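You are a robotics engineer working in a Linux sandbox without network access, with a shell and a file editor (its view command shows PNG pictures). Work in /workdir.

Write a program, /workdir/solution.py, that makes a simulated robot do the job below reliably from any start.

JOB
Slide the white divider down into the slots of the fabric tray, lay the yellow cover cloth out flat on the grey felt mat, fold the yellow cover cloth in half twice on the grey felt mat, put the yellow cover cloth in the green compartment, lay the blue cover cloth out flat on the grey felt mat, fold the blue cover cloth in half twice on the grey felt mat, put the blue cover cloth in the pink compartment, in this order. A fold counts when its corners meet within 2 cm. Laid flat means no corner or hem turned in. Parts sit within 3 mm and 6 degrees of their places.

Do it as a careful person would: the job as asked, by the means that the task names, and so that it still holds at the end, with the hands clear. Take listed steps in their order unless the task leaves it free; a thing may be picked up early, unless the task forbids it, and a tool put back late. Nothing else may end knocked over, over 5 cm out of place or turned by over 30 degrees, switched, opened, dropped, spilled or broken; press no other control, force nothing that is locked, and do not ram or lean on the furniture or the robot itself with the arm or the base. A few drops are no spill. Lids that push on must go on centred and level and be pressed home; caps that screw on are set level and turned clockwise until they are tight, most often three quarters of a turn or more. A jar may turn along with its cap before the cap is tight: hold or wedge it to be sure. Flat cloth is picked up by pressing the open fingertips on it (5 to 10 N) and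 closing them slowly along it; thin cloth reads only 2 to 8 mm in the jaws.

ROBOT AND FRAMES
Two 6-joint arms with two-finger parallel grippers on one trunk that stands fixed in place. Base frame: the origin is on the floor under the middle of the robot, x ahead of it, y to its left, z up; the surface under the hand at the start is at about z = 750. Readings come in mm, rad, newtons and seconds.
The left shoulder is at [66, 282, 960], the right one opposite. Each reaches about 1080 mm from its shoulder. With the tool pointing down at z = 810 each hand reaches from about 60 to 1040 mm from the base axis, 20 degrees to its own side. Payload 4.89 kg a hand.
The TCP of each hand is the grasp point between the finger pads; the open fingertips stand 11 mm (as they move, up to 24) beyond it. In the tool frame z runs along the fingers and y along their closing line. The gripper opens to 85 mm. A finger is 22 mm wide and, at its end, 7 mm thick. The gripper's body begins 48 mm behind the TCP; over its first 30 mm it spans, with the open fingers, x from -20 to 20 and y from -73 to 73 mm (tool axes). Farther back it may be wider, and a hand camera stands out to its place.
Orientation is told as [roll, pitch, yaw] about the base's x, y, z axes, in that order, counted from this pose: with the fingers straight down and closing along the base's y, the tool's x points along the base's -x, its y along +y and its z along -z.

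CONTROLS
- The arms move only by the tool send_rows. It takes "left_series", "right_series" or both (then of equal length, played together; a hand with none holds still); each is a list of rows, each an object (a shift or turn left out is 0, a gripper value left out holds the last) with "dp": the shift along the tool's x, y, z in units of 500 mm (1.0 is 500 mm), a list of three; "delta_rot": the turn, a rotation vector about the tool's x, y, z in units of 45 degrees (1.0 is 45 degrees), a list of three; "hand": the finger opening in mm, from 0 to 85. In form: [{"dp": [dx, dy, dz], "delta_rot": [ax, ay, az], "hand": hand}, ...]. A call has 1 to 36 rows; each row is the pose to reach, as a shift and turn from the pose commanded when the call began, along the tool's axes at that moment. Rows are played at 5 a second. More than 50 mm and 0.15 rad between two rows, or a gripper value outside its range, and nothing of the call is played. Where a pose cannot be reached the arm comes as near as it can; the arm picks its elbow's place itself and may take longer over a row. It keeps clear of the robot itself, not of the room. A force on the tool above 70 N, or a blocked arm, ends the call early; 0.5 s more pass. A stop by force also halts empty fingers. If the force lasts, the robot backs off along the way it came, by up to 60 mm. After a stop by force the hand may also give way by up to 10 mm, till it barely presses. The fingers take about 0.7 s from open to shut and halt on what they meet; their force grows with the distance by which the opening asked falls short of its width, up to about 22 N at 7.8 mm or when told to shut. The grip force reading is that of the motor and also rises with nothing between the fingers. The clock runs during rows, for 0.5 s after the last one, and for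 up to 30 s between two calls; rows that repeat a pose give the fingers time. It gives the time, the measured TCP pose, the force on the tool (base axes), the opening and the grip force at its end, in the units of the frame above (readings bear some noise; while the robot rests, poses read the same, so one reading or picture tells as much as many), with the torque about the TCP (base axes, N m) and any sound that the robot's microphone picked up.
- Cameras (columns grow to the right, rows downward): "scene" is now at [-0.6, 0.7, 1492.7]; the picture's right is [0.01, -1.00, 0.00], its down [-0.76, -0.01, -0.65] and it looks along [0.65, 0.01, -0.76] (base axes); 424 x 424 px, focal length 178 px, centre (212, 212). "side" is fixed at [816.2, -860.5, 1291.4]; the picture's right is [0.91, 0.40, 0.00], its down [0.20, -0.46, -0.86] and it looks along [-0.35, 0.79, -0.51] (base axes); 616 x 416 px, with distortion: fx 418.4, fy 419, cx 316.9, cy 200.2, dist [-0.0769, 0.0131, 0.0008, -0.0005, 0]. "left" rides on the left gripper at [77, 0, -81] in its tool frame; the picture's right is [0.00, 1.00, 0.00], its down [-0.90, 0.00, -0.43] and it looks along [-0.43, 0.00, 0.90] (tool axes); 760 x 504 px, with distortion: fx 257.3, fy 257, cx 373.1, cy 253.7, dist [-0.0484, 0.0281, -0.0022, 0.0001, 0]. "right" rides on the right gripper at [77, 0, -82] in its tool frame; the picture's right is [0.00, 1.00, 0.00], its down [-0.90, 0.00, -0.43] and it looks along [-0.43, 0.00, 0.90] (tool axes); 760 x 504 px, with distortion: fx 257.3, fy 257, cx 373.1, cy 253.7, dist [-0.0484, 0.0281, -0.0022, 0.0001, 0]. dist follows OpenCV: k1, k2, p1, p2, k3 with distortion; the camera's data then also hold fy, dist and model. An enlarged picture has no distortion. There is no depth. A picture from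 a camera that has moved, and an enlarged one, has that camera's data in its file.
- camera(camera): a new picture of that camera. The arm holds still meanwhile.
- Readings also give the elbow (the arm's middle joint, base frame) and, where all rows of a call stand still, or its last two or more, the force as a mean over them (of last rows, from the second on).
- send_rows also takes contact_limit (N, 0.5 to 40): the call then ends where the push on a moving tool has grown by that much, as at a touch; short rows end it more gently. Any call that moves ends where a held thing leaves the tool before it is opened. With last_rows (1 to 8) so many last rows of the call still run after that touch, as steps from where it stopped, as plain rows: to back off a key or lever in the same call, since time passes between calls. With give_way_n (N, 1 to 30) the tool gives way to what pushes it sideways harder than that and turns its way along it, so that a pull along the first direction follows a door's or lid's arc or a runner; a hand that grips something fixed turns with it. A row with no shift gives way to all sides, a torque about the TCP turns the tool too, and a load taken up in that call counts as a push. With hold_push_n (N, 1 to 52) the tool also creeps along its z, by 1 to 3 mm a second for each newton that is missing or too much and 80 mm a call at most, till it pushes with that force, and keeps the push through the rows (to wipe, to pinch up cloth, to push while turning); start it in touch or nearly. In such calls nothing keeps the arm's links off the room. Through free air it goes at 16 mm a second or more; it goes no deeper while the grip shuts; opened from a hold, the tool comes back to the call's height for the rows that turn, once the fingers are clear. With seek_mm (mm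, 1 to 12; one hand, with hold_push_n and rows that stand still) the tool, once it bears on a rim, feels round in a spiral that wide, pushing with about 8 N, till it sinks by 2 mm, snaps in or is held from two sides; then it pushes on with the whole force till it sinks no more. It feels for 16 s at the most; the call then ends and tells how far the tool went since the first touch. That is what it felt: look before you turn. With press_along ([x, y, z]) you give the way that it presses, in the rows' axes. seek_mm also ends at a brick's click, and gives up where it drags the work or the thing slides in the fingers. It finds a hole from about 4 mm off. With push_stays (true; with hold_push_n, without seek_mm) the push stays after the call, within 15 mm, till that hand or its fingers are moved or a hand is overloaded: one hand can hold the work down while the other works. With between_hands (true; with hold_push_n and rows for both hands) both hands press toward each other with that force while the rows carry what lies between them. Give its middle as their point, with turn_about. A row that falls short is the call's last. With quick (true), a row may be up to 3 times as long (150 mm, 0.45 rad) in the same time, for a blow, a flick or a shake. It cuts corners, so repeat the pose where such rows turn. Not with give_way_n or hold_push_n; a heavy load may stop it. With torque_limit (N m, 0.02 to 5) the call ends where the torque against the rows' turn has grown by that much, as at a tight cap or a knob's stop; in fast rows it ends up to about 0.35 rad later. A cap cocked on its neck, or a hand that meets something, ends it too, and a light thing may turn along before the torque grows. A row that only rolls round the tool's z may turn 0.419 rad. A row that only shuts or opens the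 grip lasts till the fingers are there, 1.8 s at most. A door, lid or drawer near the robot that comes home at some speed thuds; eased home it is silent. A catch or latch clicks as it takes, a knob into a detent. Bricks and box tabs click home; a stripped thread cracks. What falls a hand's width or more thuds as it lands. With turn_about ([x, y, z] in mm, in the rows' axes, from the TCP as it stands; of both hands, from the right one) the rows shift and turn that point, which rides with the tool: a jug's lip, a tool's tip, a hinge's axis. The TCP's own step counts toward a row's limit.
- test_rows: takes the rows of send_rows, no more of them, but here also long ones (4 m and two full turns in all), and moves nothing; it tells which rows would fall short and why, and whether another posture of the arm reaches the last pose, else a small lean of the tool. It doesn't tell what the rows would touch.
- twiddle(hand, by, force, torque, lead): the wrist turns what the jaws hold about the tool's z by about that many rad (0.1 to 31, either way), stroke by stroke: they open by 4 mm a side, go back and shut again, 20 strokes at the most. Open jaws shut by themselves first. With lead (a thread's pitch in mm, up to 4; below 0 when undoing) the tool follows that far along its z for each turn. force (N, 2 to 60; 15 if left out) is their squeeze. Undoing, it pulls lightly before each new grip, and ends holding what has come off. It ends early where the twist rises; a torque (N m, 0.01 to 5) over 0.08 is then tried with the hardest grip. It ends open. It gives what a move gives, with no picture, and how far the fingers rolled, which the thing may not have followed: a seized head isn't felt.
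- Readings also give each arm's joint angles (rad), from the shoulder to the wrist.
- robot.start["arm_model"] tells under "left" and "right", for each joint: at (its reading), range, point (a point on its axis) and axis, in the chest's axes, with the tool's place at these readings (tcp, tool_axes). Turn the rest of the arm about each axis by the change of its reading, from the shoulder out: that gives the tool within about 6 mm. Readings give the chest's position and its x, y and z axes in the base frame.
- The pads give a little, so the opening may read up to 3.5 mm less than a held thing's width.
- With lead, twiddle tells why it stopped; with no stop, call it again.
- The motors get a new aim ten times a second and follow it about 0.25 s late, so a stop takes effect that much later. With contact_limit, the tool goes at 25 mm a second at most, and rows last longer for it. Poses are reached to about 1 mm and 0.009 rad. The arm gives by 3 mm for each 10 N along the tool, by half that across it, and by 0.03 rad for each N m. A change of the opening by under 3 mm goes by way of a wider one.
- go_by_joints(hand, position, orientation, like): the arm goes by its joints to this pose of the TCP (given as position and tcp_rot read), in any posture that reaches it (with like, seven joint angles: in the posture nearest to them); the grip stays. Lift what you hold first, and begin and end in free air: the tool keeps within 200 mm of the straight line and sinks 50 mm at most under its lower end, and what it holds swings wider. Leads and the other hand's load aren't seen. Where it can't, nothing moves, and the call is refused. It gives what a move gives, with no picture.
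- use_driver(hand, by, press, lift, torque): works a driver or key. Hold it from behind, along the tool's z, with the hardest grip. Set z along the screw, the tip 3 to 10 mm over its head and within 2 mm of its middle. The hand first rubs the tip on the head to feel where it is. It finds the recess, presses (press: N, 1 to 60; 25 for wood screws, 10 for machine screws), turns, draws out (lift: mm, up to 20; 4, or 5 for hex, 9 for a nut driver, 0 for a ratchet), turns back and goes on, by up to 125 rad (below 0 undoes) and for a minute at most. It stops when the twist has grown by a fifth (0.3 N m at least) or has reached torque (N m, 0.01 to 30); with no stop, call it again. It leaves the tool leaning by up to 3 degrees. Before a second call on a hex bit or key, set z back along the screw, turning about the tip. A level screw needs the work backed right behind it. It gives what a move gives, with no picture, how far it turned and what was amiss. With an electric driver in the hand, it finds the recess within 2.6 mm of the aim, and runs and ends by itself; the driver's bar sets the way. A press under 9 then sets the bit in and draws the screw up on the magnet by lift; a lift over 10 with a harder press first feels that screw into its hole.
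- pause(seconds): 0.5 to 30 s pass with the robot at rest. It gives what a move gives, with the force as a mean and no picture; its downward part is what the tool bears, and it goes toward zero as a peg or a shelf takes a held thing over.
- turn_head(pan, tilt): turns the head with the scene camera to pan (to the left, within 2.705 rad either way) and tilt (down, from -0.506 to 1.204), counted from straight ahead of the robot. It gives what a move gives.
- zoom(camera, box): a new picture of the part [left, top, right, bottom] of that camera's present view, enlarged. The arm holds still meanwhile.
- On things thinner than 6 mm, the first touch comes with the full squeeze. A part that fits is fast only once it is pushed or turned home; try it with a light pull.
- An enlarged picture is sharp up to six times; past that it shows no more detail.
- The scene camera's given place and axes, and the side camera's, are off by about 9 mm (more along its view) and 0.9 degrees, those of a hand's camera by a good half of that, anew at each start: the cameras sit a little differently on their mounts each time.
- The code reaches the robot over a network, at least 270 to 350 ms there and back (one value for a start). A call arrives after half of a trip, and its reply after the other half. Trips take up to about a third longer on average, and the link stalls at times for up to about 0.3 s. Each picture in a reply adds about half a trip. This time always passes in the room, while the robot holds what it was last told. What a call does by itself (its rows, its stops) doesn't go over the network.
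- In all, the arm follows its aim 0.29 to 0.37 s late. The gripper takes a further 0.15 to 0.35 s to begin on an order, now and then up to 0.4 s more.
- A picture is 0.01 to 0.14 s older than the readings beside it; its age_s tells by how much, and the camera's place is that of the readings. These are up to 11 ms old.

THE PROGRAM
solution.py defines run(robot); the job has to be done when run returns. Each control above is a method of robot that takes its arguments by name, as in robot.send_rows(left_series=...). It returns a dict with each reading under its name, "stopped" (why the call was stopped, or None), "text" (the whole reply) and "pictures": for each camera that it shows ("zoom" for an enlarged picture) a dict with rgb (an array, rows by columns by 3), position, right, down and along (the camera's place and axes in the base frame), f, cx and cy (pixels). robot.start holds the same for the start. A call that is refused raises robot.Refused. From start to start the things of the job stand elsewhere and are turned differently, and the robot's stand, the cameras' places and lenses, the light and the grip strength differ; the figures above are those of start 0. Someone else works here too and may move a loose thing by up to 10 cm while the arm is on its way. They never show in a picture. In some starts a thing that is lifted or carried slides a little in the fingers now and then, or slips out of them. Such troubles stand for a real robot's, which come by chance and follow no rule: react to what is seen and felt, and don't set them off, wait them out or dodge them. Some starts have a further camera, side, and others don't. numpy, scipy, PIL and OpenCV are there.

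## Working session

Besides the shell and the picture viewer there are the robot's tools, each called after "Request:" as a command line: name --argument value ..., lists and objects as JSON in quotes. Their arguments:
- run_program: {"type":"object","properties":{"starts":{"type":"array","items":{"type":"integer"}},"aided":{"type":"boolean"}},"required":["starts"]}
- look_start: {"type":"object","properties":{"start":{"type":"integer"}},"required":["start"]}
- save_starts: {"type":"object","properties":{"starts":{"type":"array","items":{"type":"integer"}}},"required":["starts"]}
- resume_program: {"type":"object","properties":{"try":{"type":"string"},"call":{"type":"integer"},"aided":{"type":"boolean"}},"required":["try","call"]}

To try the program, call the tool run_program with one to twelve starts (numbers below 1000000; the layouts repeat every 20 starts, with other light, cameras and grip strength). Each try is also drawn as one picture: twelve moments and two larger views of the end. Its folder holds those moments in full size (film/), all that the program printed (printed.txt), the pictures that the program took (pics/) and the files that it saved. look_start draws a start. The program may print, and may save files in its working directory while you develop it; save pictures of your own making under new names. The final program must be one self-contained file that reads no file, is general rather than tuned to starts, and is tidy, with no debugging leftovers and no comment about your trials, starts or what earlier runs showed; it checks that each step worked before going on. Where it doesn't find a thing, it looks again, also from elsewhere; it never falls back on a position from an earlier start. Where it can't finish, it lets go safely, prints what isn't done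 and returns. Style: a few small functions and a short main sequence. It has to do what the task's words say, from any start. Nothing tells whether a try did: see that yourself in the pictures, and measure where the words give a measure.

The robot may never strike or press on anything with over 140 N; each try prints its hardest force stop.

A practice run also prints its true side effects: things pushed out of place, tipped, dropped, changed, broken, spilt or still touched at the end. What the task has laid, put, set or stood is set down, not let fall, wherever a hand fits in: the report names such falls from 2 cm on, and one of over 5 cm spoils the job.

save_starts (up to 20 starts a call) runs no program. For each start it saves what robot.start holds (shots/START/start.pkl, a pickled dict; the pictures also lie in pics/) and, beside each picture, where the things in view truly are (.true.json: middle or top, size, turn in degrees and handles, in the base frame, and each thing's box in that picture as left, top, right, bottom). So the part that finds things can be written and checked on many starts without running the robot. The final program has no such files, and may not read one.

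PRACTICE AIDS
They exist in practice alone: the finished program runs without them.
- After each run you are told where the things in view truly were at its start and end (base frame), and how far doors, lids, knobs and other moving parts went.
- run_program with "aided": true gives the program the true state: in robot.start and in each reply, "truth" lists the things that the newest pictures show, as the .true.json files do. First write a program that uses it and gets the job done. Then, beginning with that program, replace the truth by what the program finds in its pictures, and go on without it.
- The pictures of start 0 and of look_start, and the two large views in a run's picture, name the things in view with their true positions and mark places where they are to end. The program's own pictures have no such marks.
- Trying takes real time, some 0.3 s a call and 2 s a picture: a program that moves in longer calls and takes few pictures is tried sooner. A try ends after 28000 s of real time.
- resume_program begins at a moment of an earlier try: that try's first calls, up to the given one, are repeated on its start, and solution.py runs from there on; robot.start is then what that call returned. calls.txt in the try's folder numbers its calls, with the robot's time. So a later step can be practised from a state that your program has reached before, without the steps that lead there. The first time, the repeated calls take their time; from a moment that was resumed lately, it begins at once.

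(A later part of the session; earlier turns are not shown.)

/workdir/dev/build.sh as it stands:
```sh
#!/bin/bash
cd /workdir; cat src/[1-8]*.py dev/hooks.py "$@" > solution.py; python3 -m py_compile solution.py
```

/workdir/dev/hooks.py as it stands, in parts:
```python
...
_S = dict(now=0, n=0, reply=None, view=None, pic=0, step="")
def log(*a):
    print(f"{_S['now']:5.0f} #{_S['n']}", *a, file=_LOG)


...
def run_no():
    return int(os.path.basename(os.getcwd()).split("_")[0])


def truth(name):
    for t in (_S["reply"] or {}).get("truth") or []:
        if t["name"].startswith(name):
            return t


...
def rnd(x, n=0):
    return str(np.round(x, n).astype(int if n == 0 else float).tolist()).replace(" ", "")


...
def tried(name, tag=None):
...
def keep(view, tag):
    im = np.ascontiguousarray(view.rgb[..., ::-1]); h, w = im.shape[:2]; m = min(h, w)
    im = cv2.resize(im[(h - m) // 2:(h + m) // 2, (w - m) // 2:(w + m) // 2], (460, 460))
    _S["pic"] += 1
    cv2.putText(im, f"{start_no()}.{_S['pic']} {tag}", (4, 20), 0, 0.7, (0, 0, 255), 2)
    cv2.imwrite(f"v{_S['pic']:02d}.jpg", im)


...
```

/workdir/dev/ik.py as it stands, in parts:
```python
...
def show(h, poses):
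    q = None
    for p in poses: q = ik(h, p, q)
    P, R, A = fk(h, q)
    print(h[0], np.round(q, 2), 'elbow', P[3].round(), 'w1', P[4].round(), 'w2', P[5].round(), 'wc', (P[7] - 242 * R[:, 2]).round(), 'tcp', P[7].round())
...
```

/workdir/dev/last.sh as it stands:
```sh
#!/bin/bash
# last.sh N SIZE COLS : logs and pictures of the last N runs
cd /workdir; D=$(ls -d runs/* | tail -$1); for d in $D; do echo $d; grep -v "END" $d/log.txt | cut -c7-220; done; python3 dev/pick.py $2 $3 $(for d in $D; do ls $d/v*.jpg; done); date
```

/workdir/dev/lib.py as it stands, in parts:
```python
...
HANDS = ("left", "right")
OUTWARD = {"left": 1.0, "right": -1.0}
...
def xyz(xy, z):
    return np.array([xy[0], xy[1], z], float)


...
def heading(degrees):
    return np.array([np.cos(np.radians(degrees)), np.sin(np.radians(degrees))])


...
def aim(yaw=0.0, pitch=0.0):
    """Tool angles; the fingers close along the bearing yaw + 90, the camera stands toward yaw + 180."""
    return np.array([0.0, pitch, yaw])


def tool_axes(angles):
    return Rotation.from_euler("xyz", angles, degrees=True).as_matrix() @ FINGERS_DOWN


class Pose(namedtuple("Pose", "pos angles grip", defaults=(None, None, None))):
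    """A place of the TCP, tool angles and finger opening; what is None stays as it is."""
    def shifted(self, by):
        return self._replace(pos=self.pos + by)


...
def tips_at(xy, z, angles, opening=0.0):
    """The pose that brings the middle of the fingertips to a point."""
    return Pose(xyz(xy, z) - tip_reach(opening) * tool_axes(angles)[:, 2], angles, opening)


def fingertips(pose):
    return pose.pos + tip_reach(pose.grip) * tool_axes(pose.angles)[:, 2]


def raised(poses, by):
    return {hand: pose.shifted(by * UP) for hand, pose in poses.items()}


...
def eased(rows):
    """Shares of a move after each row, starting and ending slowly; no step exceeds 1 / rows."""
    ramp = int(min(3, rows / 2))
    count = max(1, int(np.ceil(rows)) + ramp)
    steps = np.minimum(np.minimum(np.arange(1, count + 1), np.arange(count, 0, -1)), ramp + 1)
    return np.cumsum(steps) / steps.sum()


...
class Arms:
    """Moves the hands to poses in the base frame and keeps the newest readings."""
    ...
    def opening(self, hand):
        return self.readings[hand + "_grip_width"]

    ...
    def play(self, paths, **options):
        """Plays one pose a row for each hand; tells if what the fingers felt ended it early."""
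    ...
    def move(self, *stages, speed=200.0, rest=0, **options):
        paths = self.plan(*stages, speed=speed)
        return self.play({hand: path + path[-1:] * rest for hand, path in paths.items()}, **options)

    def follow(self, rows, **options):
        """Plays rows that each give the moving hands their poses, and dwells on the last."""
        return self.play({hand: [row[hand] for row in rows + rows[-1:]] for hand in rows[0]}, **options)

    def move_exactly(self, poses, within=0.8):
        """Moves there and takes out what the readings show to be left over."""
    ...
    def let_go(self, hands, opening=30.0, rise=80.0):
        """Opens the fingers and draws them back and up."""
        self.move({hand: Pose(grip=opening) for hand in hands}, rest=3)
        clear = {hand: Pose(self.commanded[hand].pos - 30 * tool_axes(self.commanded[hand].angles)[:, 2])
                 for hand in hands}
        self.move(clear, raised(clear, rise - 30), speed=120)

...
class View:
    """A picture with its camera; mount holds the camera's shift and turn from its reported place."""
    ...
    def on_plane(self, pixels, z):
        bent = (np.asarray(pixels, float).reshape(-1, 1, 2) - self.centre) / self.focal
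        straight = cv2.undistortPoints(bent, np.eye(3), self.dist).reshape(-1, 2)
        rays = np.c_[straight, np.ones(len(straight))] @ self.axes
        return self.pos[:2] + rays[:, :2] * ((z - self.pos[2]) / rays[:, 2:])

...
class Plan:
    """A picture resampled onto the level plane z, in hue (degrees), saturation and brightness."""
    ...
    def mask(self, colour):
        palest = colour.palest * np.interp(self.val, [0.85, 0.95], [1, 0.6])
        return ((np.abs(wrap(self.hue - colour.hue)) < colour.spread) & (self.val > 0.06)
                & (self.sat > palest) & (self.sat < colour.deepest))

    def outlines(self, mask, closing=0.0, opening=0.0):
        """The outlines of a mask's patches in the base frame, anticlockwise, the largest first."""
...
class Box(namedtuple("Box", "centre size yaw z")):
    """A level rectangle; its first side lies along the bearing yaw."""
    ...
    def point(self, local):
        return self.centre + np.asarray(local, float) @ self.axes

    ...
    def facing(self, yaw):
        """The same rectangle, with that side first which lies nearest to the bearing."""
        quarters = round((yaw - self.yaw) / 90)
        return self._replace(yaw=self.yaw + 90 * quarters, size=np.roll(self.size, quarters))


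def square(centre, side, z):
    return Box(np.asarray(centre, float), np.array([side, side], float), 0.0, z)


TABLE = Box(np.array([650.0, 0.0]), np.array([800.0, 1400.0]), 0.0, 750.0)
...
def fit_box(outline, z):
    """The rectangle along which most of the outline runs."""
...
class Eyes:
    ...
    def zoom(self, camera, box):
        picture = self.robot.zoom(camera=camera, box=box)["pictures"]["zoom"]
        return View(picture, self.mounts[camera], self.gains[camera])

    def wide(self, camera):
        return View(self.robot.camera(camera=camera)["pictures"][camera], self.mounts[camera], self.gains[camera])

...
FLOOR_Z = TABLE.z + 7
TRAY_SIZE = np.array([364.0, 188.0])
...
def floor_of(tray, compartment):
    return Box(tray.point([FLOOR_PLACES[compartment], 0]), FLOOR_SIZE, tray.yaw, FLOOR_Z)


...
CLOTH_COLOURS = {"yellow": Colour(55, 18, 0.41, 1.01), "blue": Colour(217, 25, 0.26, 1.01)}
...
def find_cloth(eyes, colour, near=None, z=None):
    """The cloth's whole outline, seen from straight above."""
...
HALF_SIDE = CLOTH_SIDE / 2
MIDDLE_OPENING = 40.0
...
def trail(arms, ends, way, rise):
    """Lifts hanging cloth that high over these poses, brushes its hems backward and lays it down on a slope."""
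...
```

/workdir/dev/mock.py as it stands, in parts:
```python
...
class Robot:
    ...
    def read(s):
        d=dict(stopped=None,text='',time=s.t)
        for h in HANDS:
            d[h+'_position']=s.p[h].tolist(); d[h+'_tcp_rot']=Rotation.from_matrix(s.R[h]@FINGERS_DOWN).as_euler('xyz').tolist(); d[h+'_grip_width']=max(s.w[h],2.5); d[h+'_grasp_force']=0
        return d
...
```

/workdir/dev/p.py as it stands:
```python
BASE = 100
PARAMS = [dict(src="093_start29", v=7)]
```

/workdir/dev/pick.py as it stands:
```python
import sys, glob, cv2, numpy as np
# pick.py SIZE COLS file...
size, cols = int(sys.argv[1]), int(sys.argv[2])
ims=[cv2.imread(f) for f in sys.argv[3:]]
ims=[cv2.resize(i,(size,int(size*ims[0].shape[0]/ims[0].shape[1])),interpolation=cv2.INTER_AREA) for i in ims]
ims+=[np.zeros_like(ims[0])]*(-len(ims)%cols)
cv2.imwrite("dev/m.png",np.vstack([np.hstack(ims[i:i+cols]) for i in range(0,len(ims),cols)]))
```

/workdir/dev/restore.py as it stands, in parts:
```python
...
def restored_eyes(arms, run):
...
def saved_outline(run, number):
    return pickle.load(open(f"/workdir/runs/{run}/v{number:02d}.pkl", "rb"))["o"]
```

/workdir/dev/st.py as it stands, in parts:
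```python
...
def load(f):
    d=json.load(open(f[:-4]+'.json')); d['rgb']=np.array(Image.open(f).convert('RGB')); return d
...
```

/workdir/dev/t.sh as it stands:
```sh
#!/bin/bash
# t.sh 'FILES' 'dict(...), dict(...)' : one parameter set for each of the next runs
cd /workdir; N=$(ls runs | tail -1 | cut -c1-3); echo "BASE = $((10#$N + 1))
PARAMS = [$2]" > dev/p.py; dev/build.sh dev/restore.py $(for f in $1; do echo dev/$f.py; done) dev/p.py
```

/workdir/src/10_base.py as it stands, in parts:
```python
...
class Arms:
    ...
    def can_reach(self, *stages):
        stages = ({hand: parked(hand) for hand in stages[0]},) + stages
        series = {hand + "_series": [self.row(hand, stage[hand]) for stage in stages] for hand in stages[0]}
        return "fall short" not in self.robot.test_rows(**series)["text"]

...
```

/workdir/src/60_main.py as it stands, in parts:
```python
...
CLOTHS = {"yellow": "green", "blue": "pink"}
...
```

View /workdir/dev/m.png

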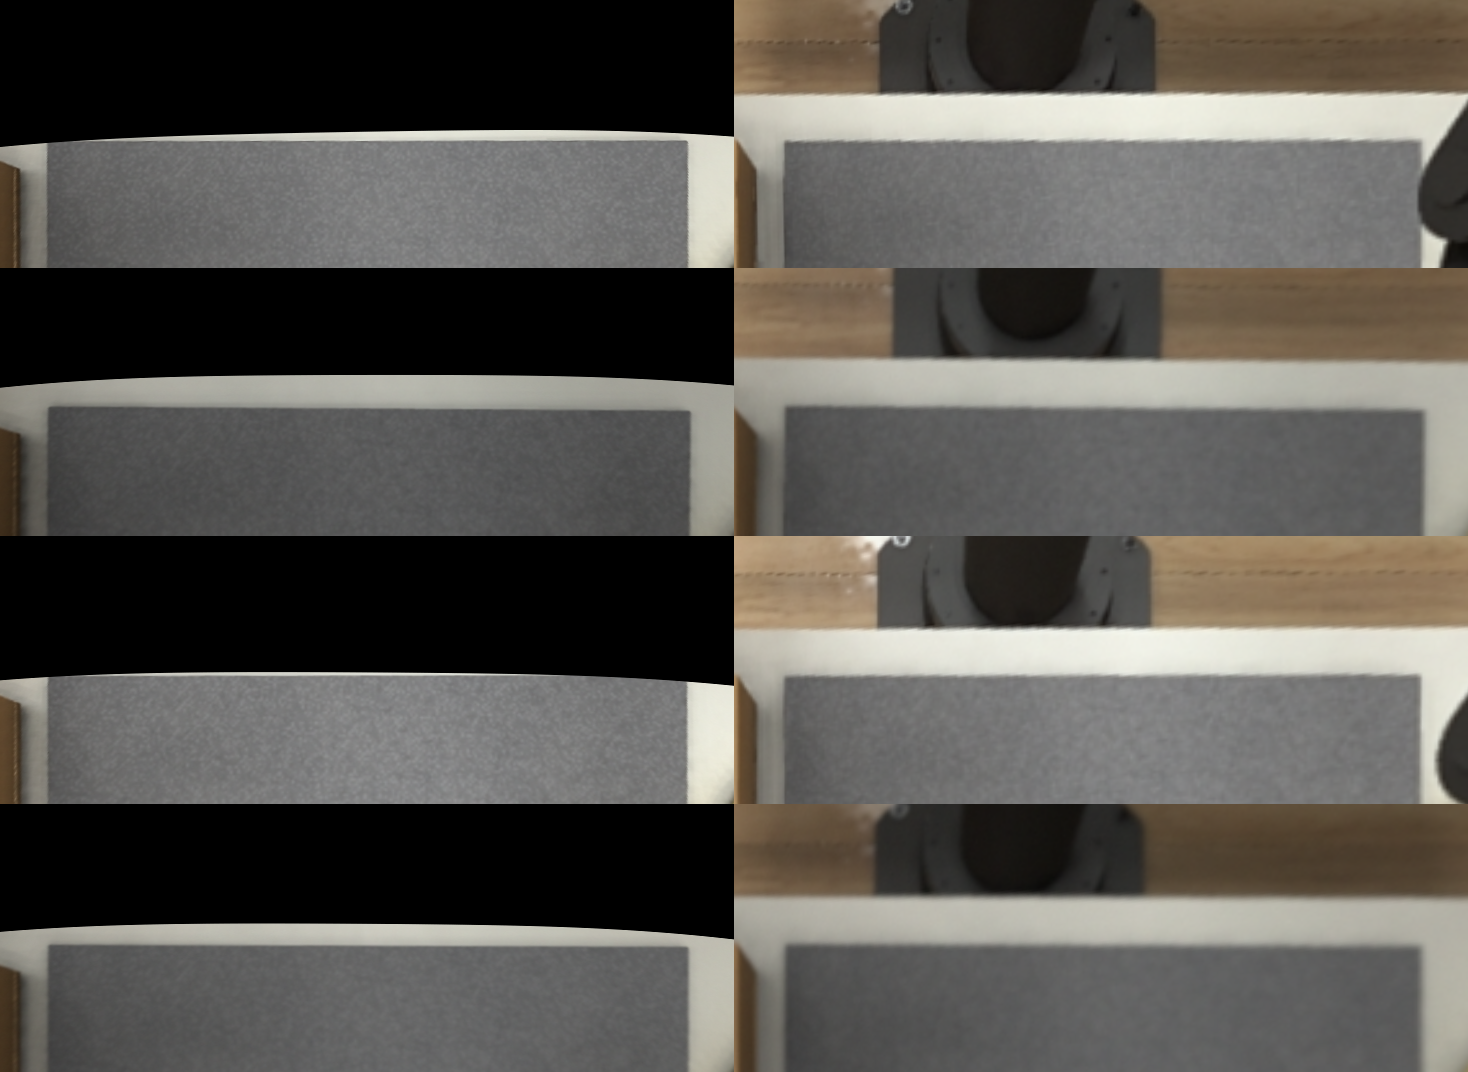

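```bash
cd /workdir; cat > dev/c0.py <<'E'

EDGE = 405.0
TILT_IN, TILT_OUT, OVERHANG, SIDE, SPLAY = 52.0, 50.0, 24.0, 13.0, 11.0
LAY_Z, OVER = 12.0, 0.0


def jaw_at(xy, z, angles, opening):
    """The pose that brings the tip of the lower finger's pad to a point."""
    closing = tool_axes(angles)[:, 1]
    return tips_at(xy, z, angles, opening).shifted(closing * np.sign(closing[2]) * opening / 2)


def corner_toward(outline, way):
    return outline[np.argmax(outline @ way)]


def pinch_against(arms, poses, toward):
    """Shuts the fingers on the mat so that the one on that side stays where it is."""
    arms.move(raised(poses, 80))
    arms.move_exactly(raised(poses, 25), 1.5)
    arms.move(poses, speed=100)
    pose = next(iter(poses.values()))
    widths = [pose.grip] * 3 + list(np.arange(pose.grip - 8, 7, -8)) + [0, 0, 0]
    arms.play({hand: [arms.commanded[hand].shifted(xyz(toward * (pose.grip - max(w, 6)) / 2, 0))._replace(grip=w) for w in widths] for hand in poses},
              hold_push_n=7.5, press_along=(-tool_axes(pose.angles)[2]).tolist())
    log("AGAINST", [arms.opening(h) for h in poses])


def clamping(hand, yaw, tilt):
    """Tool angles for holding an edge flat: pointing along the bearing yaw, tilted that far from upright."""
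    turn = Rotation.from_euler("ZXY", [yaw - 90 * OUTWARD[hand], OUTWARD[hand] * tilt, -SPLAY], degrees=True)
    return turn.as_euler("xyz", degrees=True)


def redrape(arms, eyes, colour, outline):
    mat = eyes.mat
    box = fit_box(outline, mat.z).facing(0); u, v = box.axes
    starts = {h: tips_at(box.point([s * (box.size[0] / 2 - 13), -box.size[1] / 2]), mat.z + 5, aim(box.yaw), 40) for h, s in OUTWARD.items()}
    pinch_against(arms, starts, v)
    arms.move(raised(arms.commanded, 30), speed=80)
    span = box.size[0] - 28
    way = heading(-90)
    trail(arms, {hand: tips_at([EDGE - OVERHANG + 13 + (hand == "left") * span, mat.centre[1] - 75], mat.z + 14, aim()) for hand in HANDS},
          way, HALF_SIDE - MIDDLE_OPENING / 2 - 7)
    arms.let_go(HANDS, 22)
    _S["step"] = "fold1"
    return find_cloth(eyes, colour, mat.centre - [100, 0])


def fold_again(arms, eyes, colour, outline):
    mat = eyes.mat
    box = fit_box(outline, mat.z).facing(0); u, v = box.axes
    near = {"left": corner_toward(outline, v - u), "right": box.point(box.size / 2 * [-1, -1])}
    K1 = corner_toward(outline, u + v)
    log("CORNERS", rnd([*near.values(), K1]), round(box.yaw, 1))
    at = {h: np.array([EDGE - 3, near[h][1] - OUTWARD[h] * SIDE]) for h in HANDS}
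    depth = {h: at[h][0] - near[h][0] + 1 for h in HANDS}

    def jaws(dx, z, w):
        return {h: jaw_at(at[h] + [dx, 0], TABLE.z + z, clamping(h, box.yaw, TILT_IN), w) for h in HANDS}

    arms.move({h: Pose(p.pos + [60, 30 * OUTWARD[h], 110], clamping(h, box.yaw, 20), 85) for h, p in jaws(-40, 0, 85).items()}, jaws(-38, 10, 85), jaws(-38, -36, 85))
    arms.move_exactly(jaws(-2, -36, 85))
    probe(arms, eyes, "under")
    arms.move(jaws(0, 6, 85), speed=50)
    probe(arms, eyes, "up")
    widths = [85, 85, 70, 56, 42, 28, 14, 0, 0, 0]
    arms.play({h: [jaws(0, 7, w)[h]._replace(grip=g) for w, g in zip(widths, widths[1:] + [0])] for h in HANDS})
    probe(arms, eyes, "shut")
    run = (K1 - at["left"]) @ u - depth["left"]

    def stage(t, short, z, shift=np.zeros(2)):
        return {h: tips_at(at[h] + (run - short) * t * u + shift, mat.z + z + 2 * (h == "right"),
                           clamping(h, box.yaw, TILT_IN - t * (TILT_IN + TILT_OUT))) for h in HANDS}

    arms.follow([stage(t, 35, np.interp(t, [0, 0.4, 0.65, 1], [8, 80, 80, 36])) for t in eased(16)])
    arms.move(arms.commanded, rest=2)
    probe(arms, eyes, "over")
    plan = Plan(eyes.wide("left"), square(K1, 160, mat.z + 3))
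    seen = corner_toward(plan.outlines(plan.mask(CLOTH_COLOURS[colour]), closing=5, opening=3)[0], v + u)
    log("BELOW", rnd(seen), "was", rnd(K1), "depth", depth)
    goal = seen - (depth["left"] - OVER) * u - SIDE * v
    arms.move(stage(1, 0, LAY_Z, goal - (at["left"] + run * u)), speed=50, rest=2)
    probe(arms, eyes, "laid")
    here = {h: fingertips(arms.commanded[h]._replace(grip=0)) for h in HANDS}
    out = lambda dx, dz, w: {h: jaw_at(here[h][:2] + dx * u, here[h][2] + dz, arms.commanded[h].angles, w) for h in HANDS}
    arms.follow([out(0, 1, 8), out(0, 1, 14), out(0, 1, 14), out(0, 1, 14)])
    arms.move(out(30, 2, 14), speed=40)
    probe(arms, eyes, "out")
    arms.move(out(45, 40, 14), {h: Pose(arms.commanded[h].pos + [0, 40 * OUTWARD[h], 130], aim(-90 * OUTWARD[h])) for h in HANDS})
    return find_cloth(eyes, colour, mat.centre)


def stow(arms, eyes, colour, outline, floor):
    mat = eyes.mat
    box = fit_box(outline, mat.z).facing(0); u, v = box.axes
    span = box.size[1] - 30
    yaw = floor.facing(0).yaw
    pinch_against(arms, {h: tips_at(box.point([-box.size[0] / 2 + 5, s * span / 2]), mat.z + 9, clamping(h, box.yaw, 0), 48) for h, s in OUTWARD.items()}, u)
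    grip = np.mean([fingertips(arms.commanded[h]._replace(grip=0))[:2] for h in HANDS], axis=0)
    hang = (box.point([box.size[0] / 2, 0]) - grip) @ u
    log("HANG", hang)

    def swung(toe, z, yaw, t, up=0):
        run, height = np.interp(t, [0, 0.3, 0.6, 1], [hang, 0.84 * hang, 0.58 * hang, 0.12 * hang]), np.interp(t, [0, 0.3, 0.6, 1], [12, 0.42 * hang, 0.68 * hang, hang + 4])
        return {h: tips_at(toe - run * heading(yaw) + s * span / 2 * heading(yaw + 90), z + height + up, clamping(h, yaw, 0)) for h, s in OUTWARD.items()}

    toe, goal = grip + hang * u, floor.centre + (HALF_SIDE / 2 + 3) * heading(yaw)
    arms.follow([swung(toe, mat.z, box.yaw, t) for t in eased(10)])
    arms.move(swung(toe, mat.z, box.yaw, 1, 60), swung(goal - 10 * heading(yaw), FLOOR_Z, yaw, 1, 60), speed=110, rest=3)
    probe(arms, eyes, "hanging")
    arms.move(swung(goal - 10 * heading(yaw), FLOOR_Z, yaw, 1, 10), swung(goal, FLOOR_Z, yaw, 1), speed=60)
    arms.follow([swung(goal, FLOOR_Z, yaw, 1 - t) for t in eased(12)])
    arms.let_go(HANDS, 20)
    return find_cloth(eyes, colour, floor.centre, FLOOR_Z + 8)


def probe(arms, eyes, tag):
    keep(eyes.zoom("left", [173, 110, 573, 470]), tag)
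    t = truth(_S["colour"]); tip = fingertips(arms.pose("left")._replace(grip=arms.opening("left")))
    log("PROBE", tag, "tip", rnd(tip - [0, 0, 754]), t and rnd(np.array(t["own_corners"]) - [0, 0, 754]), "w", arms.opening("left"), arms.opening("right"), "F", arms.readings["left_contact_force"])


tried("fold_again", "fold2")
tried("stow", "stow")
E
cat > dev/c1.py <<'E'

@guarded
def run(robot):
    P = PARAMS[run_no() - BASE]; log("PARAMS", P); globals().update(P.get("g", {}))
    src = P["src"]
    arms = Arms(robot); eyes = restored_eyes(arms, src); mat = eyes.mat; colour = _S["colour"] = P.get("colour", "yellow")
    tray = Box(np.array([633.4, -314.8]), TRAY_SIZE, 0.2, FLOOR_Z)
    outline = saved_outline(src, P["v"])
    outline = redrape(arms, eyes, colour, outline)
    outline = fold_again(arms, eyes, colour, outline)
    stow(arms, eyes, colour, outline, floor_of(tray, CLOTHS[colour]))
E
(cat src/[1-5]*.py; sed -n '1,/^def redrape/p' dev/c0.py | head -n -1) > dev/lib.py; cat > dev/ik3.py <<'E'
from ik import *
for h,y in (('left',40),('right',-75)):
  for T in (52,45):
    pre=[jaw_at((500-136*t,y),800-86*t,clamping(h,0,T)*t,85) for t in np.linspace(0,1,6)]
    show(h,pre)
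  show(h,pre+[tips_at((400+240*t,y),766,clamping(h,0,52-102*t)) for t in np.linspace(0,1,6)])
  show(h,pre+[tips_at((400+285*t,y),766+40*t,clamping(h,0,52-102*t)) for t in np.linspace(0,1,6)])
E
cd dev; python3 ik3.py
```

```text
l [ 0.8   0.94 -0.    2.4   4.18  2.01 -1.06] elbow [ 294.  168. 1210.] w1 [239. 224. 826.] w2 [148. 136. 826.] wc [195.  88. 900.] tcp [382.  42. 754.]
l [ 0.75  0.85 -0.    2.42  4.01  1.91 -1.03] elbow [ 288.  197. 1241.] w1 [251. 231. 852.] w2 [165. 139. 852.] wc [219.  88. 919.] tcp [387.  42. 751.]
l [ 0.24  1.18 -0.    0.68  1.04  1.2  -1.41] elbow [ 440.  320. 1121.] w1 [ 805.  230. 1008.] w2 [ 774.  107. 1008.] wc [840.  91. 934.] tcp [658.  45. 781.]
l [ 0.23  1.41  0.    0.12  0.7   1.21 -1.41] elbow [ 467.  318. 1030.] w1 [ 848.  230. 1048.] w2 [ 819.  106. 1048.] wc [885.  91. 974.] tcp [703.  45. 821.]
r [ 0.72  0.98 -0.    2.48  4.32  1.95 -1.12] elbow [ 320. -182. 1197.] w1 [ 230. -261.  824.] w2 [ 146. -166.  824.] wc [ 195. -123.  900.] tcp [382. -77. 754.]
r [ 0.67  0.88 -0.    2.5   4.14  1.86 -1.1 ] elbow [ 312. -212. 1232.] w1 [ 241. -268.  850.] w2 [ 162. -168.  850.] wc [ 219. -123.  919.] tcp [387. -77. 751.]
r [ 0.2   1.14 -0.    0.77  1.07  1.23 -1.44] elbow [ 437. -337. 1138.] w1 [ 800. -263. 1008.] w2 [ 774. -139. 1008.] wc [ 840. -126.  934.] tcp [658. -80. 781.]
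r [ 0.19  1.29  0.    0.36  0.81  1.24 -1.44] elbow [ 460. -336. 1079.] w1 [ 843. -263. 1048.] w2 [ 820. -138. 1048.] wc [ 885. -126.  974.] tcp [703. -80. 821.]
```

```bash
cd /workdir; python3 - <<'E'
import sys,json; sys.path.insert(0,'dev')
from lib import *
d=json.load(open('start0/pics/000_side.json')); d['rgb']=np.zeros((416,616,3)); v=View(d)
print(v.on_plane([(307,108),(43,283),(265,104)],797).round())
E
sed -i 's/= 52.0, 50.0, 24.0/= 45.0, 50.0, 24.0/' dev/c0.py; dev/t.sh "c0 c1" 'dict(src="093_start29", v=7)'
```

```text
[[ 168.  519.]
 [ 146. -556.]
 [  -2.  499.]]
```

Request:
resume_program --try "093_start29" --call 127 --aided true

```text
start 29: the program ran to its end; ended at 364 s after 15 calls; force stops 0; side effects: none; picture: runs/101_start29/film.png
truly, at the start (base frame, mm): white divider middle [547.0, -490.0, 779.0], turned 24.0 degrees; yellow cover cloth middle [556.0, 307.0, 767.0], its own corners [[517.0, 301.0, 752.0], [540.0, 397.0, 751.0], [505.0, 247.0, 774.0], [600.0, 181.0, 751.0]], 27% lying open; grey felt mat top [625.0, -15.0, 754.0], turned -90.0 degrees; green compartment top [723.0, -315.0, 757.0], turned -90.0 degrees; blue cover cloth middle [750.0, 308.0, 766.0], its own corners [[645.0, 335.0, 751.0], [712.0, 268.0, 751.0], [785.0, 182.0, 751.0], [804.0, 389.0, 751.0]], 35% lying open; pink compartment top [544.0, -315.0, 757.0], turned -90.0 degrees; fabric tray middle [633.0, -315.0, 770.0], turned -90.0 degrees; light switch rocker middle [1036.0, 200.0, 1143.0], turned to 7.0 degrees (shut -7.0, open 7.0); slotted stand middle [547.0, -490.0, 760.0], turned -66.0 degrees
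truly, at the end (base frame, mm): white divider middle [633.0, -314.0, 780.0], turned -90.0 degrees; yellow cover cloth middle [519.0, -30.0, 755.0], its own corners [[658.0, 34.0, 755.0], [656.0, 33.0, 757.0], [381.0, 37.0, 744.0], [384.0, 31.0, 738.0]], 51% lying open; grey felt mat top [625.0, -15.0, 754.0], turned -90.0 degrees; green compartment top [723.0, -315.0, 757.0], turned -90.0 degrees; blue cover cloth middle [750.0, 308.0, 766.0], its own corners [[645.0, 335.0, 751.0], [712.0, 268.0, 751.0], [785.0, 182.0, 751.0], [804.0, 389.0, 751.0]], 35% lying open; pink compartment top [544.0, -315.0, 757.0], turned -90.0 degrees; fabric tray middle [633.0, -315.0, 770.0], turned -90.0 degrees; slotted stand middle [546.0, -489.0, 760.0], turned -66.0 degrees
truly, parts that move: light switch rocker turns from -7 (shut) to 7 (open) degrees: 7 at the start, 7 to 7 on the way, 7 at the end
```

```bash
cd /workdir; dev/last.sh 1 330 5
```

```text
runs/101_start29
#0 PARAMS {'src': '093_start29', 'v': 7}
#5 AGAINST [2.3, 2.8]
#13 SEEN v1 yellow after fold1 A=0.48 box[269,138] around[275,141] short[4,1,2,1] dent-3 | open 0.51 top 765 GAPS [3,9]
#13 CORNERS [[385,35],[388,-100],[656,34]] -0.1
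#14 !! left hand out of reach, approached as far as the arm can: row 34 (row 34: the arm would meet the robot's body; short by  w=85.2,85.4
#15 !! left hand out of reach, approached as far as the arm can: row 1 (row 1: the arm would meet the robot's body; short by 17 w=85.2,85.4
#15 MISHAP fold_again a pose was out of reach w 85.2 85.4
#15 RESULT fold2 False
#15 EXC Traceback (most recent call last):
 "solution.py", line 1277, in run
(Logged(robot))
^^^^^^^^^^^^^^^
 "solution.py", line 1582, in run
tline = fold_again(arms, eyes, colour, outline)
 "solution.py", line 1350, in w
= fn(*a, **k)
 "solution.py", line 1510, in fold_again
ms.move_exactly(jaws(-2, -36, 85))
~~~~~~~~~~~~~~~^^^^^^^^^^^^^^^^^^^
 "solution.py", line 210, in move_exactly
lf.move(poses, speed=150)
~~~~~~~^^^^^^^^^^^^^^^^^^
 "solution.py", line 201, in move
turn self.play({hand: path + path[-1:] * rest for hand, path in paths.items()}, **options)
     ~~~~~~~~~^^^^^^^^^^^^^^^^^^^^^^^^^^^^^^^^^^^^^^^^^^^^^^^^^^^^^^^^^^^^^^^^^^^^^^^^^^^^
 "solution.py", line 171, in play
ise Mishap(stop)
ath>.Mishap: a pose was out of reach

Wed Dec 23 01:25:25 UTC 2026
```

View /workdir/dev/m.png

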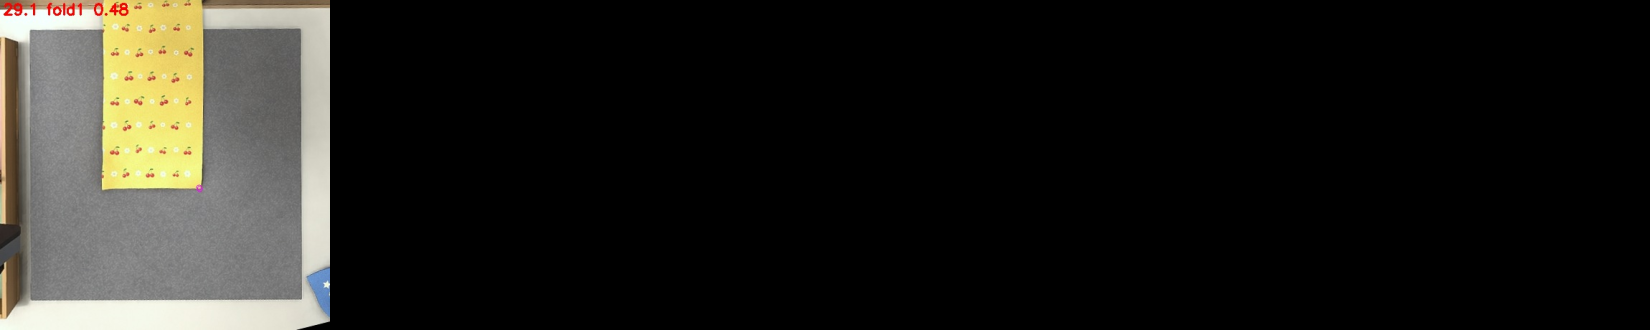

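```bash
cd /workdir; cat > dev/c2.py <<'E'

@guarded
def run(robot):
    global SPLAY
    arms = Arms(robot)
    for h, ys in (("left", (20, 120)), ("right", (-90, 10))):
      for y in ys:
        for SPLAY in (11, 22):
            row = []
            for T in (25, 30, 35, 40, 45, 50):
                ok = ""
                for dx, z in ((-30, -30), (-12, -26), (0, 5)):
                    st = [{h: Pose(np.array([480., y, 900]), clamping(h, 0, 10))}, {h: jaw_at((402 + dx, y), 750 + z, clamping(h, 0, T), 60)}]
                    ok += "+" if arms.can_reach(*st) else "-"
                row.append(f"{T}:{ok}")
            log(h, y, SPLAY, *row)
E
dev/t.sh "c0 c2" 'dict(src="093_start29", v=7)'; grep "!!" runs/101_start29/log.txt; grep -n "" runs/101_start29/calls.txt | tail -4
```

```text
  363 #14 !! left hand out of reach, approached as far as the arm can: row 34 (row 34: the arm would meet the robot's body; short by  w=85.2,85.4
  364 #15 !! left hand out of reach, approached as far as the arm can: row 1 (row 1: the arm would meet the robot's body; short by 17 w=85.2,85.4
139:139 354.2 s send_rows
140:140 354.6 s zoom
141:141 362.6 s send_rows
142:142 363.9 s send_rows
```

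Request:
resume_program --try "093_start29" --call 127

```text
start 29: the program ran to its end; ended at 372 s after 144 calls; force stops 0; side effects: none; picture: runs/102_start29/film.png
truly, at the start (base frame, mm): white divider middle [547.0, -490.0, 779.0], turned 24.0 degrees; yellow cover cloth middle [556.0, 307.0, 767.0], its own corners [[517.0, 301.0, 752.0], [540.0, 397.0, 751.0], [505.0, 247.0, 774.0], [600.0, 181.0, 751.0]], 27% lying open; grey felt mat top [625.0, -15.0, 754.0], turned -90.0 degrees; green compartment top [723.0, -315.0, 757.0], turned -90.0 degrees; blue cover cloth middle [750.0, 308.0, 766.0], its own corners [[645.0, 335.0, 751.0], [712.0, 268.0, 751.0], [785.0, 182.0, 751.0], [804.0, 389.0, 751.0]], 35% lying open; pink compartment top [544.0, -315.0, 757.0], turned -90.0 degrees; fabric tray middle [633.0, -315.0, 770.0], turned -90.0 degrees; light switch rocker middle [1036.0, 200.0, 1143.0], turned to 7.0 degrees (shut -7.0, open 7.0); slotted stand middle [547.0, -490.0, 760.0], turned -66.0 degrees
truly, at the end (base frame, mm): white divider middle [633.0, -314.0, 780.0], turned -90.0 degrees; yellow cover cloth middle [625.0, -52.0, 757.0], its own corners [[765.0, 10.0, 755.0], [762.0, 13.0, 756.0], [486.0, 15.0, 759.0], [487.0, 8.0, 758.0]], 53% lying open; grey felt mat top [625.0, -15.0, 754.0], turned -90.0 degrees; green compartment top [723.0, -315.0, 757.0], turned -90.0 degrees; blue cover cloth middle [750.0, 308.0, 766.0], its own corners [[645.0, 335.0, 751.0], [712.0, 268.0, 751.0], [785.0, 182.0, 751.0], [804.0, 389.0, 751.0]], 35% lying open; pink compartment top [544.0, -315.0, 757.0], turned -90.0 degrees; fabric tray middle [633.0, -315.0, 770.0], turned -90.0 degrees
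truly, parts that move: light switch rocker turns from -7 (shut) to 7 (open) degrees: 7 at the start, 7 to 7 on the way, 7 at the end
```

```bash
cd /workdir; cat runs/102*/log.txt
```

```text
    0 #18 left 20 11 25:+++ 30:+++ 35:+++ 40:+++ 45:-++ 50:--+
    0 #36 left 20 22 25:+++ 30:+++ 35:+++ 40:+++ 45:--+ 50:--+
    0 #54 left 120 11 25:+++ 30:+++ 35:+++ 40:+++ 45:--+ 50:--+
    0 #72 left 120 22 25:+++ 30:+++ 35:+++ 40:-++ 45:--+ 50:--+
    0 #90 right -90 11 25:--- 30:--- 35:--- 40:--- 45:--- 50:---
    0 #108 right -90 22 25:--- 30:--- 35:--- 40:--- 45:--- 50:---
    0 #126 right 10 11 25:--- 30:--- 35:--- 40:--- 45:--- 50:---
    0 #144 right 10 22 25:--- 30:--- 35:--- 40:--- 45:--- 50:---
    0 #144 END
```

```bash
cd /workdir; python3 - <<'E'
s=open('dev/c0.py').read()
a=s.index('    def jaws'); b=s.index('    probe(arms, eyes, "shut")')
s=s[:a]+'''    def jaws(dx, z, w, tilt=TILT_IN):
        return {h: jaw_at(at[h] + [dx, 0], TABLE.z + z, clamping(h, box.yaw, tilt), w) for h in HANDS}

    arms.move({h: p.shifted([0, 30 * OUTWARD[h], 0]) for h, p in jaws(20, 120, 60, 15).items()}, jaws(-32, 16, 70, 38), jaws(-30, -30, 70, 39))
    arms.move(jaws(-10, -30, 70, 41), speed=60)
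    probe(arms, eyes, "under")
    arms.move(jaws(-14, -8, 70, 45), jaws(0, 6, 70), speed=50)
    probe(arms, eyes, "up")
    widths = [70, 70, 56, 42, 28, 14, 0, 0, 0]
    arms.play({h: [jaws(0, 7, w)[h]._replace(grip=g) for w, g in zip(widths, widths[1:] + [0])] for h in HANDS})
'''+s[b:]
s=s.replace("= 45.0, 50.0, 24.0","= 48.0, 50.0, 24.0")
open('dev/c0.py','w').write(s)
E
dev/t.sh "c0 c1" 'dict(src="093_start29", v=7)'
```

```text
(no output)
```

Request:
resume_program --try "093_start29" --call 127 --aided true

```text
start 29: the program ran to its end; ended at 416 s after 39 calls; force stops 0; side effects: cherry cloth is still touched; picture: runs/103_start29/film.png
truly, at the start (base frame, mm): white divider middle [547.0, -490.0, 779.0], turned 24.0 degrees; yellow cover cloth middle [556.0, 307.0, 767.0], its own corners [[517.0, 301.0, 752.0], [540.0, 397.0, 751.0], [505.0, 247.0, 774.0], [600.0, 181.0, 751.0]], 27% lying open; grey felt mat top [625.0, -15.0, 754.0], turned -90.0 degrees; green compartment top [723.0, -315.0, 757.0], turned -90.0 degrees; blue cover cloth middle [750.0, 308.0, 766.0], its own corners [[645.0, 335.0, 751.0], [712.0, 268.0, 751.0], [785.0, 182.0, 751.0], [804.0, 389.0, 751.0]], 35% lying open; pink compartment top [544.0, -315.0, 757.0], turned -90.0 degrees; fabric tray middle [633.0, -315.0, 770.0], turned -90.0 degrees; light switch rocker middle [1036.0, 200.0, 1143.0], turned to 7.0 degrees (shut -7.0, open 7.0); slotted stand middle [547.0, -490.0, 760.0], turned -66.0 degrees
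truly, at the end (base frame, mm): white divider middle [633.0, -314.0, 780.0], turned -90.0 degrees; yellow cover cloth middle [734.0, -202.0, 876.0], its own corners [[757.0, -142.0, 907.0], [763.0, -147.0, 917.0], [790.0, -151.0, 771.0], [793.0, -142.0, 795.0]], 10% lying open; grey felt mat top [625.0, -15.0, 754.0], turned -90.0 degrees; green compartment top [723.0, -315.0, 757.0], turned -90.0 degrees; blue cover cloth middle [750.0, 308.0, 766.0], its own corners [[645.0, 335.0, 751.0], [712.0, 268.0, 751.0], [785.0, 182.0, 751.0], [804.0, 389.0, 751.0]], 35% lying open; pink compartment top [544.0, -315.0, 757.0], turned -90.0 degrees; fabric tray middle [633.0, -315.0, 770.0], turned -90.0 degrees; slotted stand middle [546.0, -489.0, 760.0], turned -66.0 degrees
truly, parts that move: light switch rocker turns from -7 (shut) to 7 (open) degrees: 7 at the start, 7 to 7 on the way, 7 at the end
```

```bash
cd /workdir; dev/last.sh 1 330 5
```

```text
runs/103_start29
#0 PARAMS {'src': '093_start29', 'v': 7}
#5 AGAINST [2.3, 2.8]
#13 SEEN v1 yellow after fold1 A=0.48 box[269,138] around[275,141] short[4,2,1,1] dent-3 | open 0.51 top 765 GAPS [3,9]
#13 CORNERS [[385,34],[388,-101],[656,33]] -0.0
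#16 PROBE under tip [418,20,-11] [[658,33,1],[656,33,3],[381,36,-10],[384,30,-16]] w 70.3 70.2 F [0.2, 0.1, -0.2]
#18 PROBE up tip [425,19,28] [[658,33,1],[656,33,3],[385,33,19],[399,29,12]] w 70.3 70.2 F [0.4, 0.3, -0.1]
#19 !! right hand out of reach, approached as far as the arm can: row 7 (row 7: the arm would meet the robot's body; short by 7 w=2.4,3.9
#20 PROBE shut tip [402,20,3] [[654,30,1],[645,33,2],[379,32,23],[397,29,7]] w 2.4 3.9 F [0.5, -1.0, 1.5]
#23 PROBE over tip [602,20,35] [[654,30,1],[645,33,2],[624,32,53],[608,29,40]] w 2.4 3.9 F [-0.1, 0.1, -0.8]
#24 BELOW [654,30] was [656,33] depth {'left': np.float64(18.28284261546287), 'right': np.float64(15.426496381019888)}
#26 PROBE laid tip [636,16,11] [[654,30,1],[650,32,4],[657,28,29],[641,26,17]] w 2.4 3.9 F [-0.2, -0.2, 0.5]
#29 PROBE out tip [661,16,19] [[654,30,1],[651,31,2],[682,29,28],[664,30,20]] w 14.5 14.4 F [-1.1, -0.2, 0.1]
#32 SEEN v8 yellow after fold2 A=0.29 box[158,137] around[177,170] short[6,9,22,0] dent-19 | open 0.3 top 791 SPREAD 89 flat87 [[-9,37,5],[-10,35,7],[30,-41,24],[-10,-32,10]]
#32 RESULT fold2 True
#37 AGAINST [5.1, 0.0]
#37 HANG 132.2565863665878
#39 !! left hand out of reach, approached as far as the arm can: row 13 (row 13: joint 3 at its end (1 is at the shoulder); sho w=4.8,0.0
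#39 MISHAP stow a pose was out of reach w 4.8 0.0
#39 RESULT stow False
#39 EXC Traceback (most recent call last):
 "solution.py", line 1277, in run
(Logged(robot))
^^^^^^^^^^^^^^^
 "solution.py", line 1583, in run
ow(arms, eyes, colour, outline, floor_of(tray, CLOTHS[colour]))
~~^^^^^^^^^^^^^^^^^^^^^^^^^^^^^^^^^^^^^^^^^^^^^^^^^^^^^^^^^^^^^
 "solution.py", line 1350, in w
= fn(*a, **k)
 "solution.py", line 1557, in stow
ms.move(swung(toe, mat.z, box.yaw, 1, 60), swung(goal - 10 * heading(yaw), FLOOR_Z, yaw, 1, 60), speed=110, rest=3)
~~~~~~~^^^^^^^^^^^^^^^^^^^^^^^^^^^^^^^^^^^^^^^^^^^^^^^^^^^^^^^^^^^^^^^^^^^^^^^^^^^^^^^^^^^^^^^^^^^^^^^^^^^^^^^^^^^^
 "solution.py", line 201, in move
turn self.play({hand: path + path[-1:] * rest for hand, path in paths.items()}, **options)
     ~~~~~~~~~^^^^^^^^^^^^^^^^^^^^^^^^^^^^^^^^^^^^^^^^^^^^^^^^^^^^^^^^^^^^^^^^^^^^^^^^^^^^
 "solution.py", line 171, in play
ise Mishap(stop)
ath>.Mishap: a pose was out of reach

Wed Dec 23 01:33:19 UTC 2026
```

View /workdir/dev/m.png

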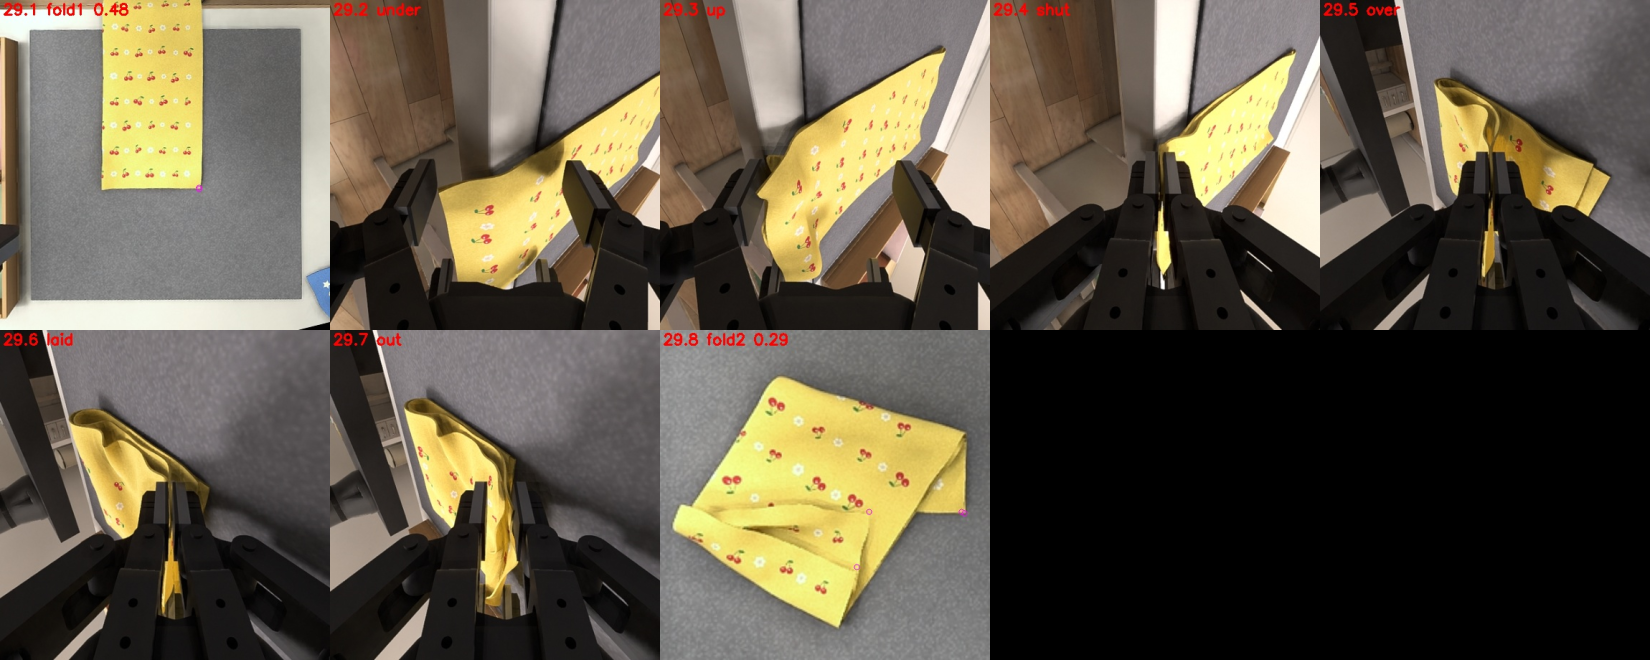

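```bash
cd /workdir; python3 - <<'E'
s=open('dev/c0.py').read()
a=s.index('    arms.move({h: p.shifted([0, 30'); b=s.index('    probe(arms, eyes, "shut")')
s=s[:a]+'''    arms.move({h: p.shifted([0, 30 * OUTWARD[h], 0]) for h, p in jaws(20, 120, 50, 15).items()}, jaws(-26, 16, 50, 38), jaws(-22, -24, 50, 40))
    arms.move(jaws(-3, -22, 50, 42), speed=60)
    probe(arms, eyes, "under")
    arms.move(jaws(-3, -8, 50, 45), jaws(-1, 2, 50), jaws(FORWARD, 6, 50), speed=40)
    probe(arms, eyes, "up")
    widths = [50, 50, 38, 26, 14, 0, 0, 0]
    arms.play({h: [jaws(FORWARD, 7, w)[h]._replace(grip=g) for w, g in zip(widths, widths[1:] + [0])] for h in HANDS})
'''+s[b:]
s=s.replace("= 48.0, 50.0, 24.0","= 46.0, 50.0, 16.0").replace("LAY_Z, OVER = 12.0, 0.0","LAY_Z, OVER, FORWARD = 12.0, 0.0, 5.0")
s=s.replace("near[h][0] + 1 for","near[h][0] + FORWARD for").replace("    run = (K1 -","    at = {h: at[h] + [FORWARD, 0] for h in HANDS}\n    run = (K1 -")
a=s.index('    arms.follow([out(0, 1, 8)'); b=s.index('    return find_cloth(eyes, colour, mat.centre)\n\n\ndef stow')
s=s[:a]+'''    arms.follow([out(0, 1, 12), out(0, 2, 24), out(0, 2, 36), out(0, 2, 40), out(0, 2, 40), out(0, 2, 40)])
    probe(arms, eyes, "open")
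    arms.move(out(28, 3, 40), speed=50)
    probe(arms, eyes, "out")
    arms.move(out(42, 40, 40), {h: Pose(arms.commanded[h].pos + [0, 40 * OUTWARD[h], 130], aim(-90 * OUTWARD[h])) for h in HANDS})
'''+s[b:]
s=s.replace("z + height + up, clamping(h, yaw, 0))","z + height + up, clamping(h, yaw, 35 * t))")
open('dev/c0.py','w').write(s)
E
cat > dev/ik3.py <<'E'
from ik import *
for h,y in (('left',-260),('right',-370)):
  for x,z,T in ((779,955,35),(779,900,35),(715,850,21),(665,770,0),(600,955,35),(486,770,0)):
    show(h,[tips_at((600+(x-600)*t,y*t),z,clamping(h,0,T)*t) for t in np.linspace(0,1,6)])
E
python3 dev/ik3.py; dev/t.sh "c0 c1" 'dict(src="093_start29", v=7)'
```

```text
l [ 0.68  1.05 -0.    0.68  2.33  1.78 -1.02] elbow [ 343.  184. 1172.] w1 [ 645.  -59. 1112.] w2 [ 565. -158. 1112.] wc [ 629. -209. 1169.] tcp [ 765. -255.  974.]
l [ 0.68  1.09 -0.    0.74  2.44  1.78 -1.02] elbow [ 349.  179. 1157.] w1 [ 645.  -59. 1057.] w2 [ 565. -158. 1057.] wc [ 629. -209. 1114.] tcp [ 765. -255.  919.]
l [ 0.68  1.04 -0.    0.84  2.29  1.64 -0.94] elbow [ 340.  183. 1174.] w1 [ 630.  -53. 1055.] w2 [ 550. -151. 1055.] wc [ 621. -209. 1094.] tcp [ 706. -255.  872.]
l [ 0.65  1.15  0.    0.71  1.98  1.42 -0.91] elbow [ 364.  179. 1133.] w1 [ 663.  -48. 1020.] w2 [ 586. -149. 1020.] wc [ 665. -209. 1031.] tcp [ 665. -255.  794.]
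l [ 0.83  0.74 -0.    1.25  2.56  1.86 -0.88] elbow [ 247.  203. 1274.] w1 [ 488.  -62. 1115.] w2 [ 394. -147. 1115.] wc [ 450. -209. 1169.] tcp [ 586. -255.  974.]
l [ 0.8   0.86  0.    1.3   2.3   1.44 -0.76] elbow [ 281.  184. 1236.] w1 [ 508.  -50. 1018.] w2 [ 417. -138. 1018.] wc [ 486. -209. 1031.] tcp [ 486. -255.  794.]
r [-0.24  0.38  0.    1.85  2.78  1.25 -1.78] elbow [ 215. -450. 1355.] w1 [ 517. -524. 1116.] w2 [ 547. -401. 1116.] wc [ 629. -421. 1169.] tcp [ 765. -375.  974.]
r [-0.24  0.47 -0.    1.89  2.92  1.25 -1.78] elbow [ 248. -459. 1339.] w1 [ 517. -524. 1061.] w2 [ 547. -401. 1061.] wc [ 629. -421. 1114.] tcp [ 765. -375.  919.]
r [-0.24  0.43  0.    1.94  2.69  1.3  -1.81] elbow [ 235. -456. 1346.] w1 [ 498. -521. 1063.] w2 [ 529. -398. 1063.] wc [ 621. -421. 1094.] tcp [ 706. -375.  872.]
r [-0.22  0.55 -0.    1.84  2.35  1.38 -1.8 ] elbow [ 278. -463. 1322.] w1 [ 539. -522. 1036.] w2 [ 568. -399. 1036.] wc [ 665. -421. 1031.] tcp [ 665. -375.  794.]
r [-0.35 -0.02  0.    2.34  2.84  1.19 -1.88] elbow [  54. -410. 1385.] w1 [ 325. -510. 1119.] w2 [ 369. -391. 1119.] wc [ 450. -421. 1169.] tcp [ 586. -375.  974.]
r [-0.32  0.24 -0.    2.36  2.54  1.39 -1.9 ] elbow [ 158. -445. 1373.] w1 [ 351. -510. 1037.] w2 [ 391. -389. 1037.] wc [ 486. -421. 1031.] tcp [ 486. -375.  794.]
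```

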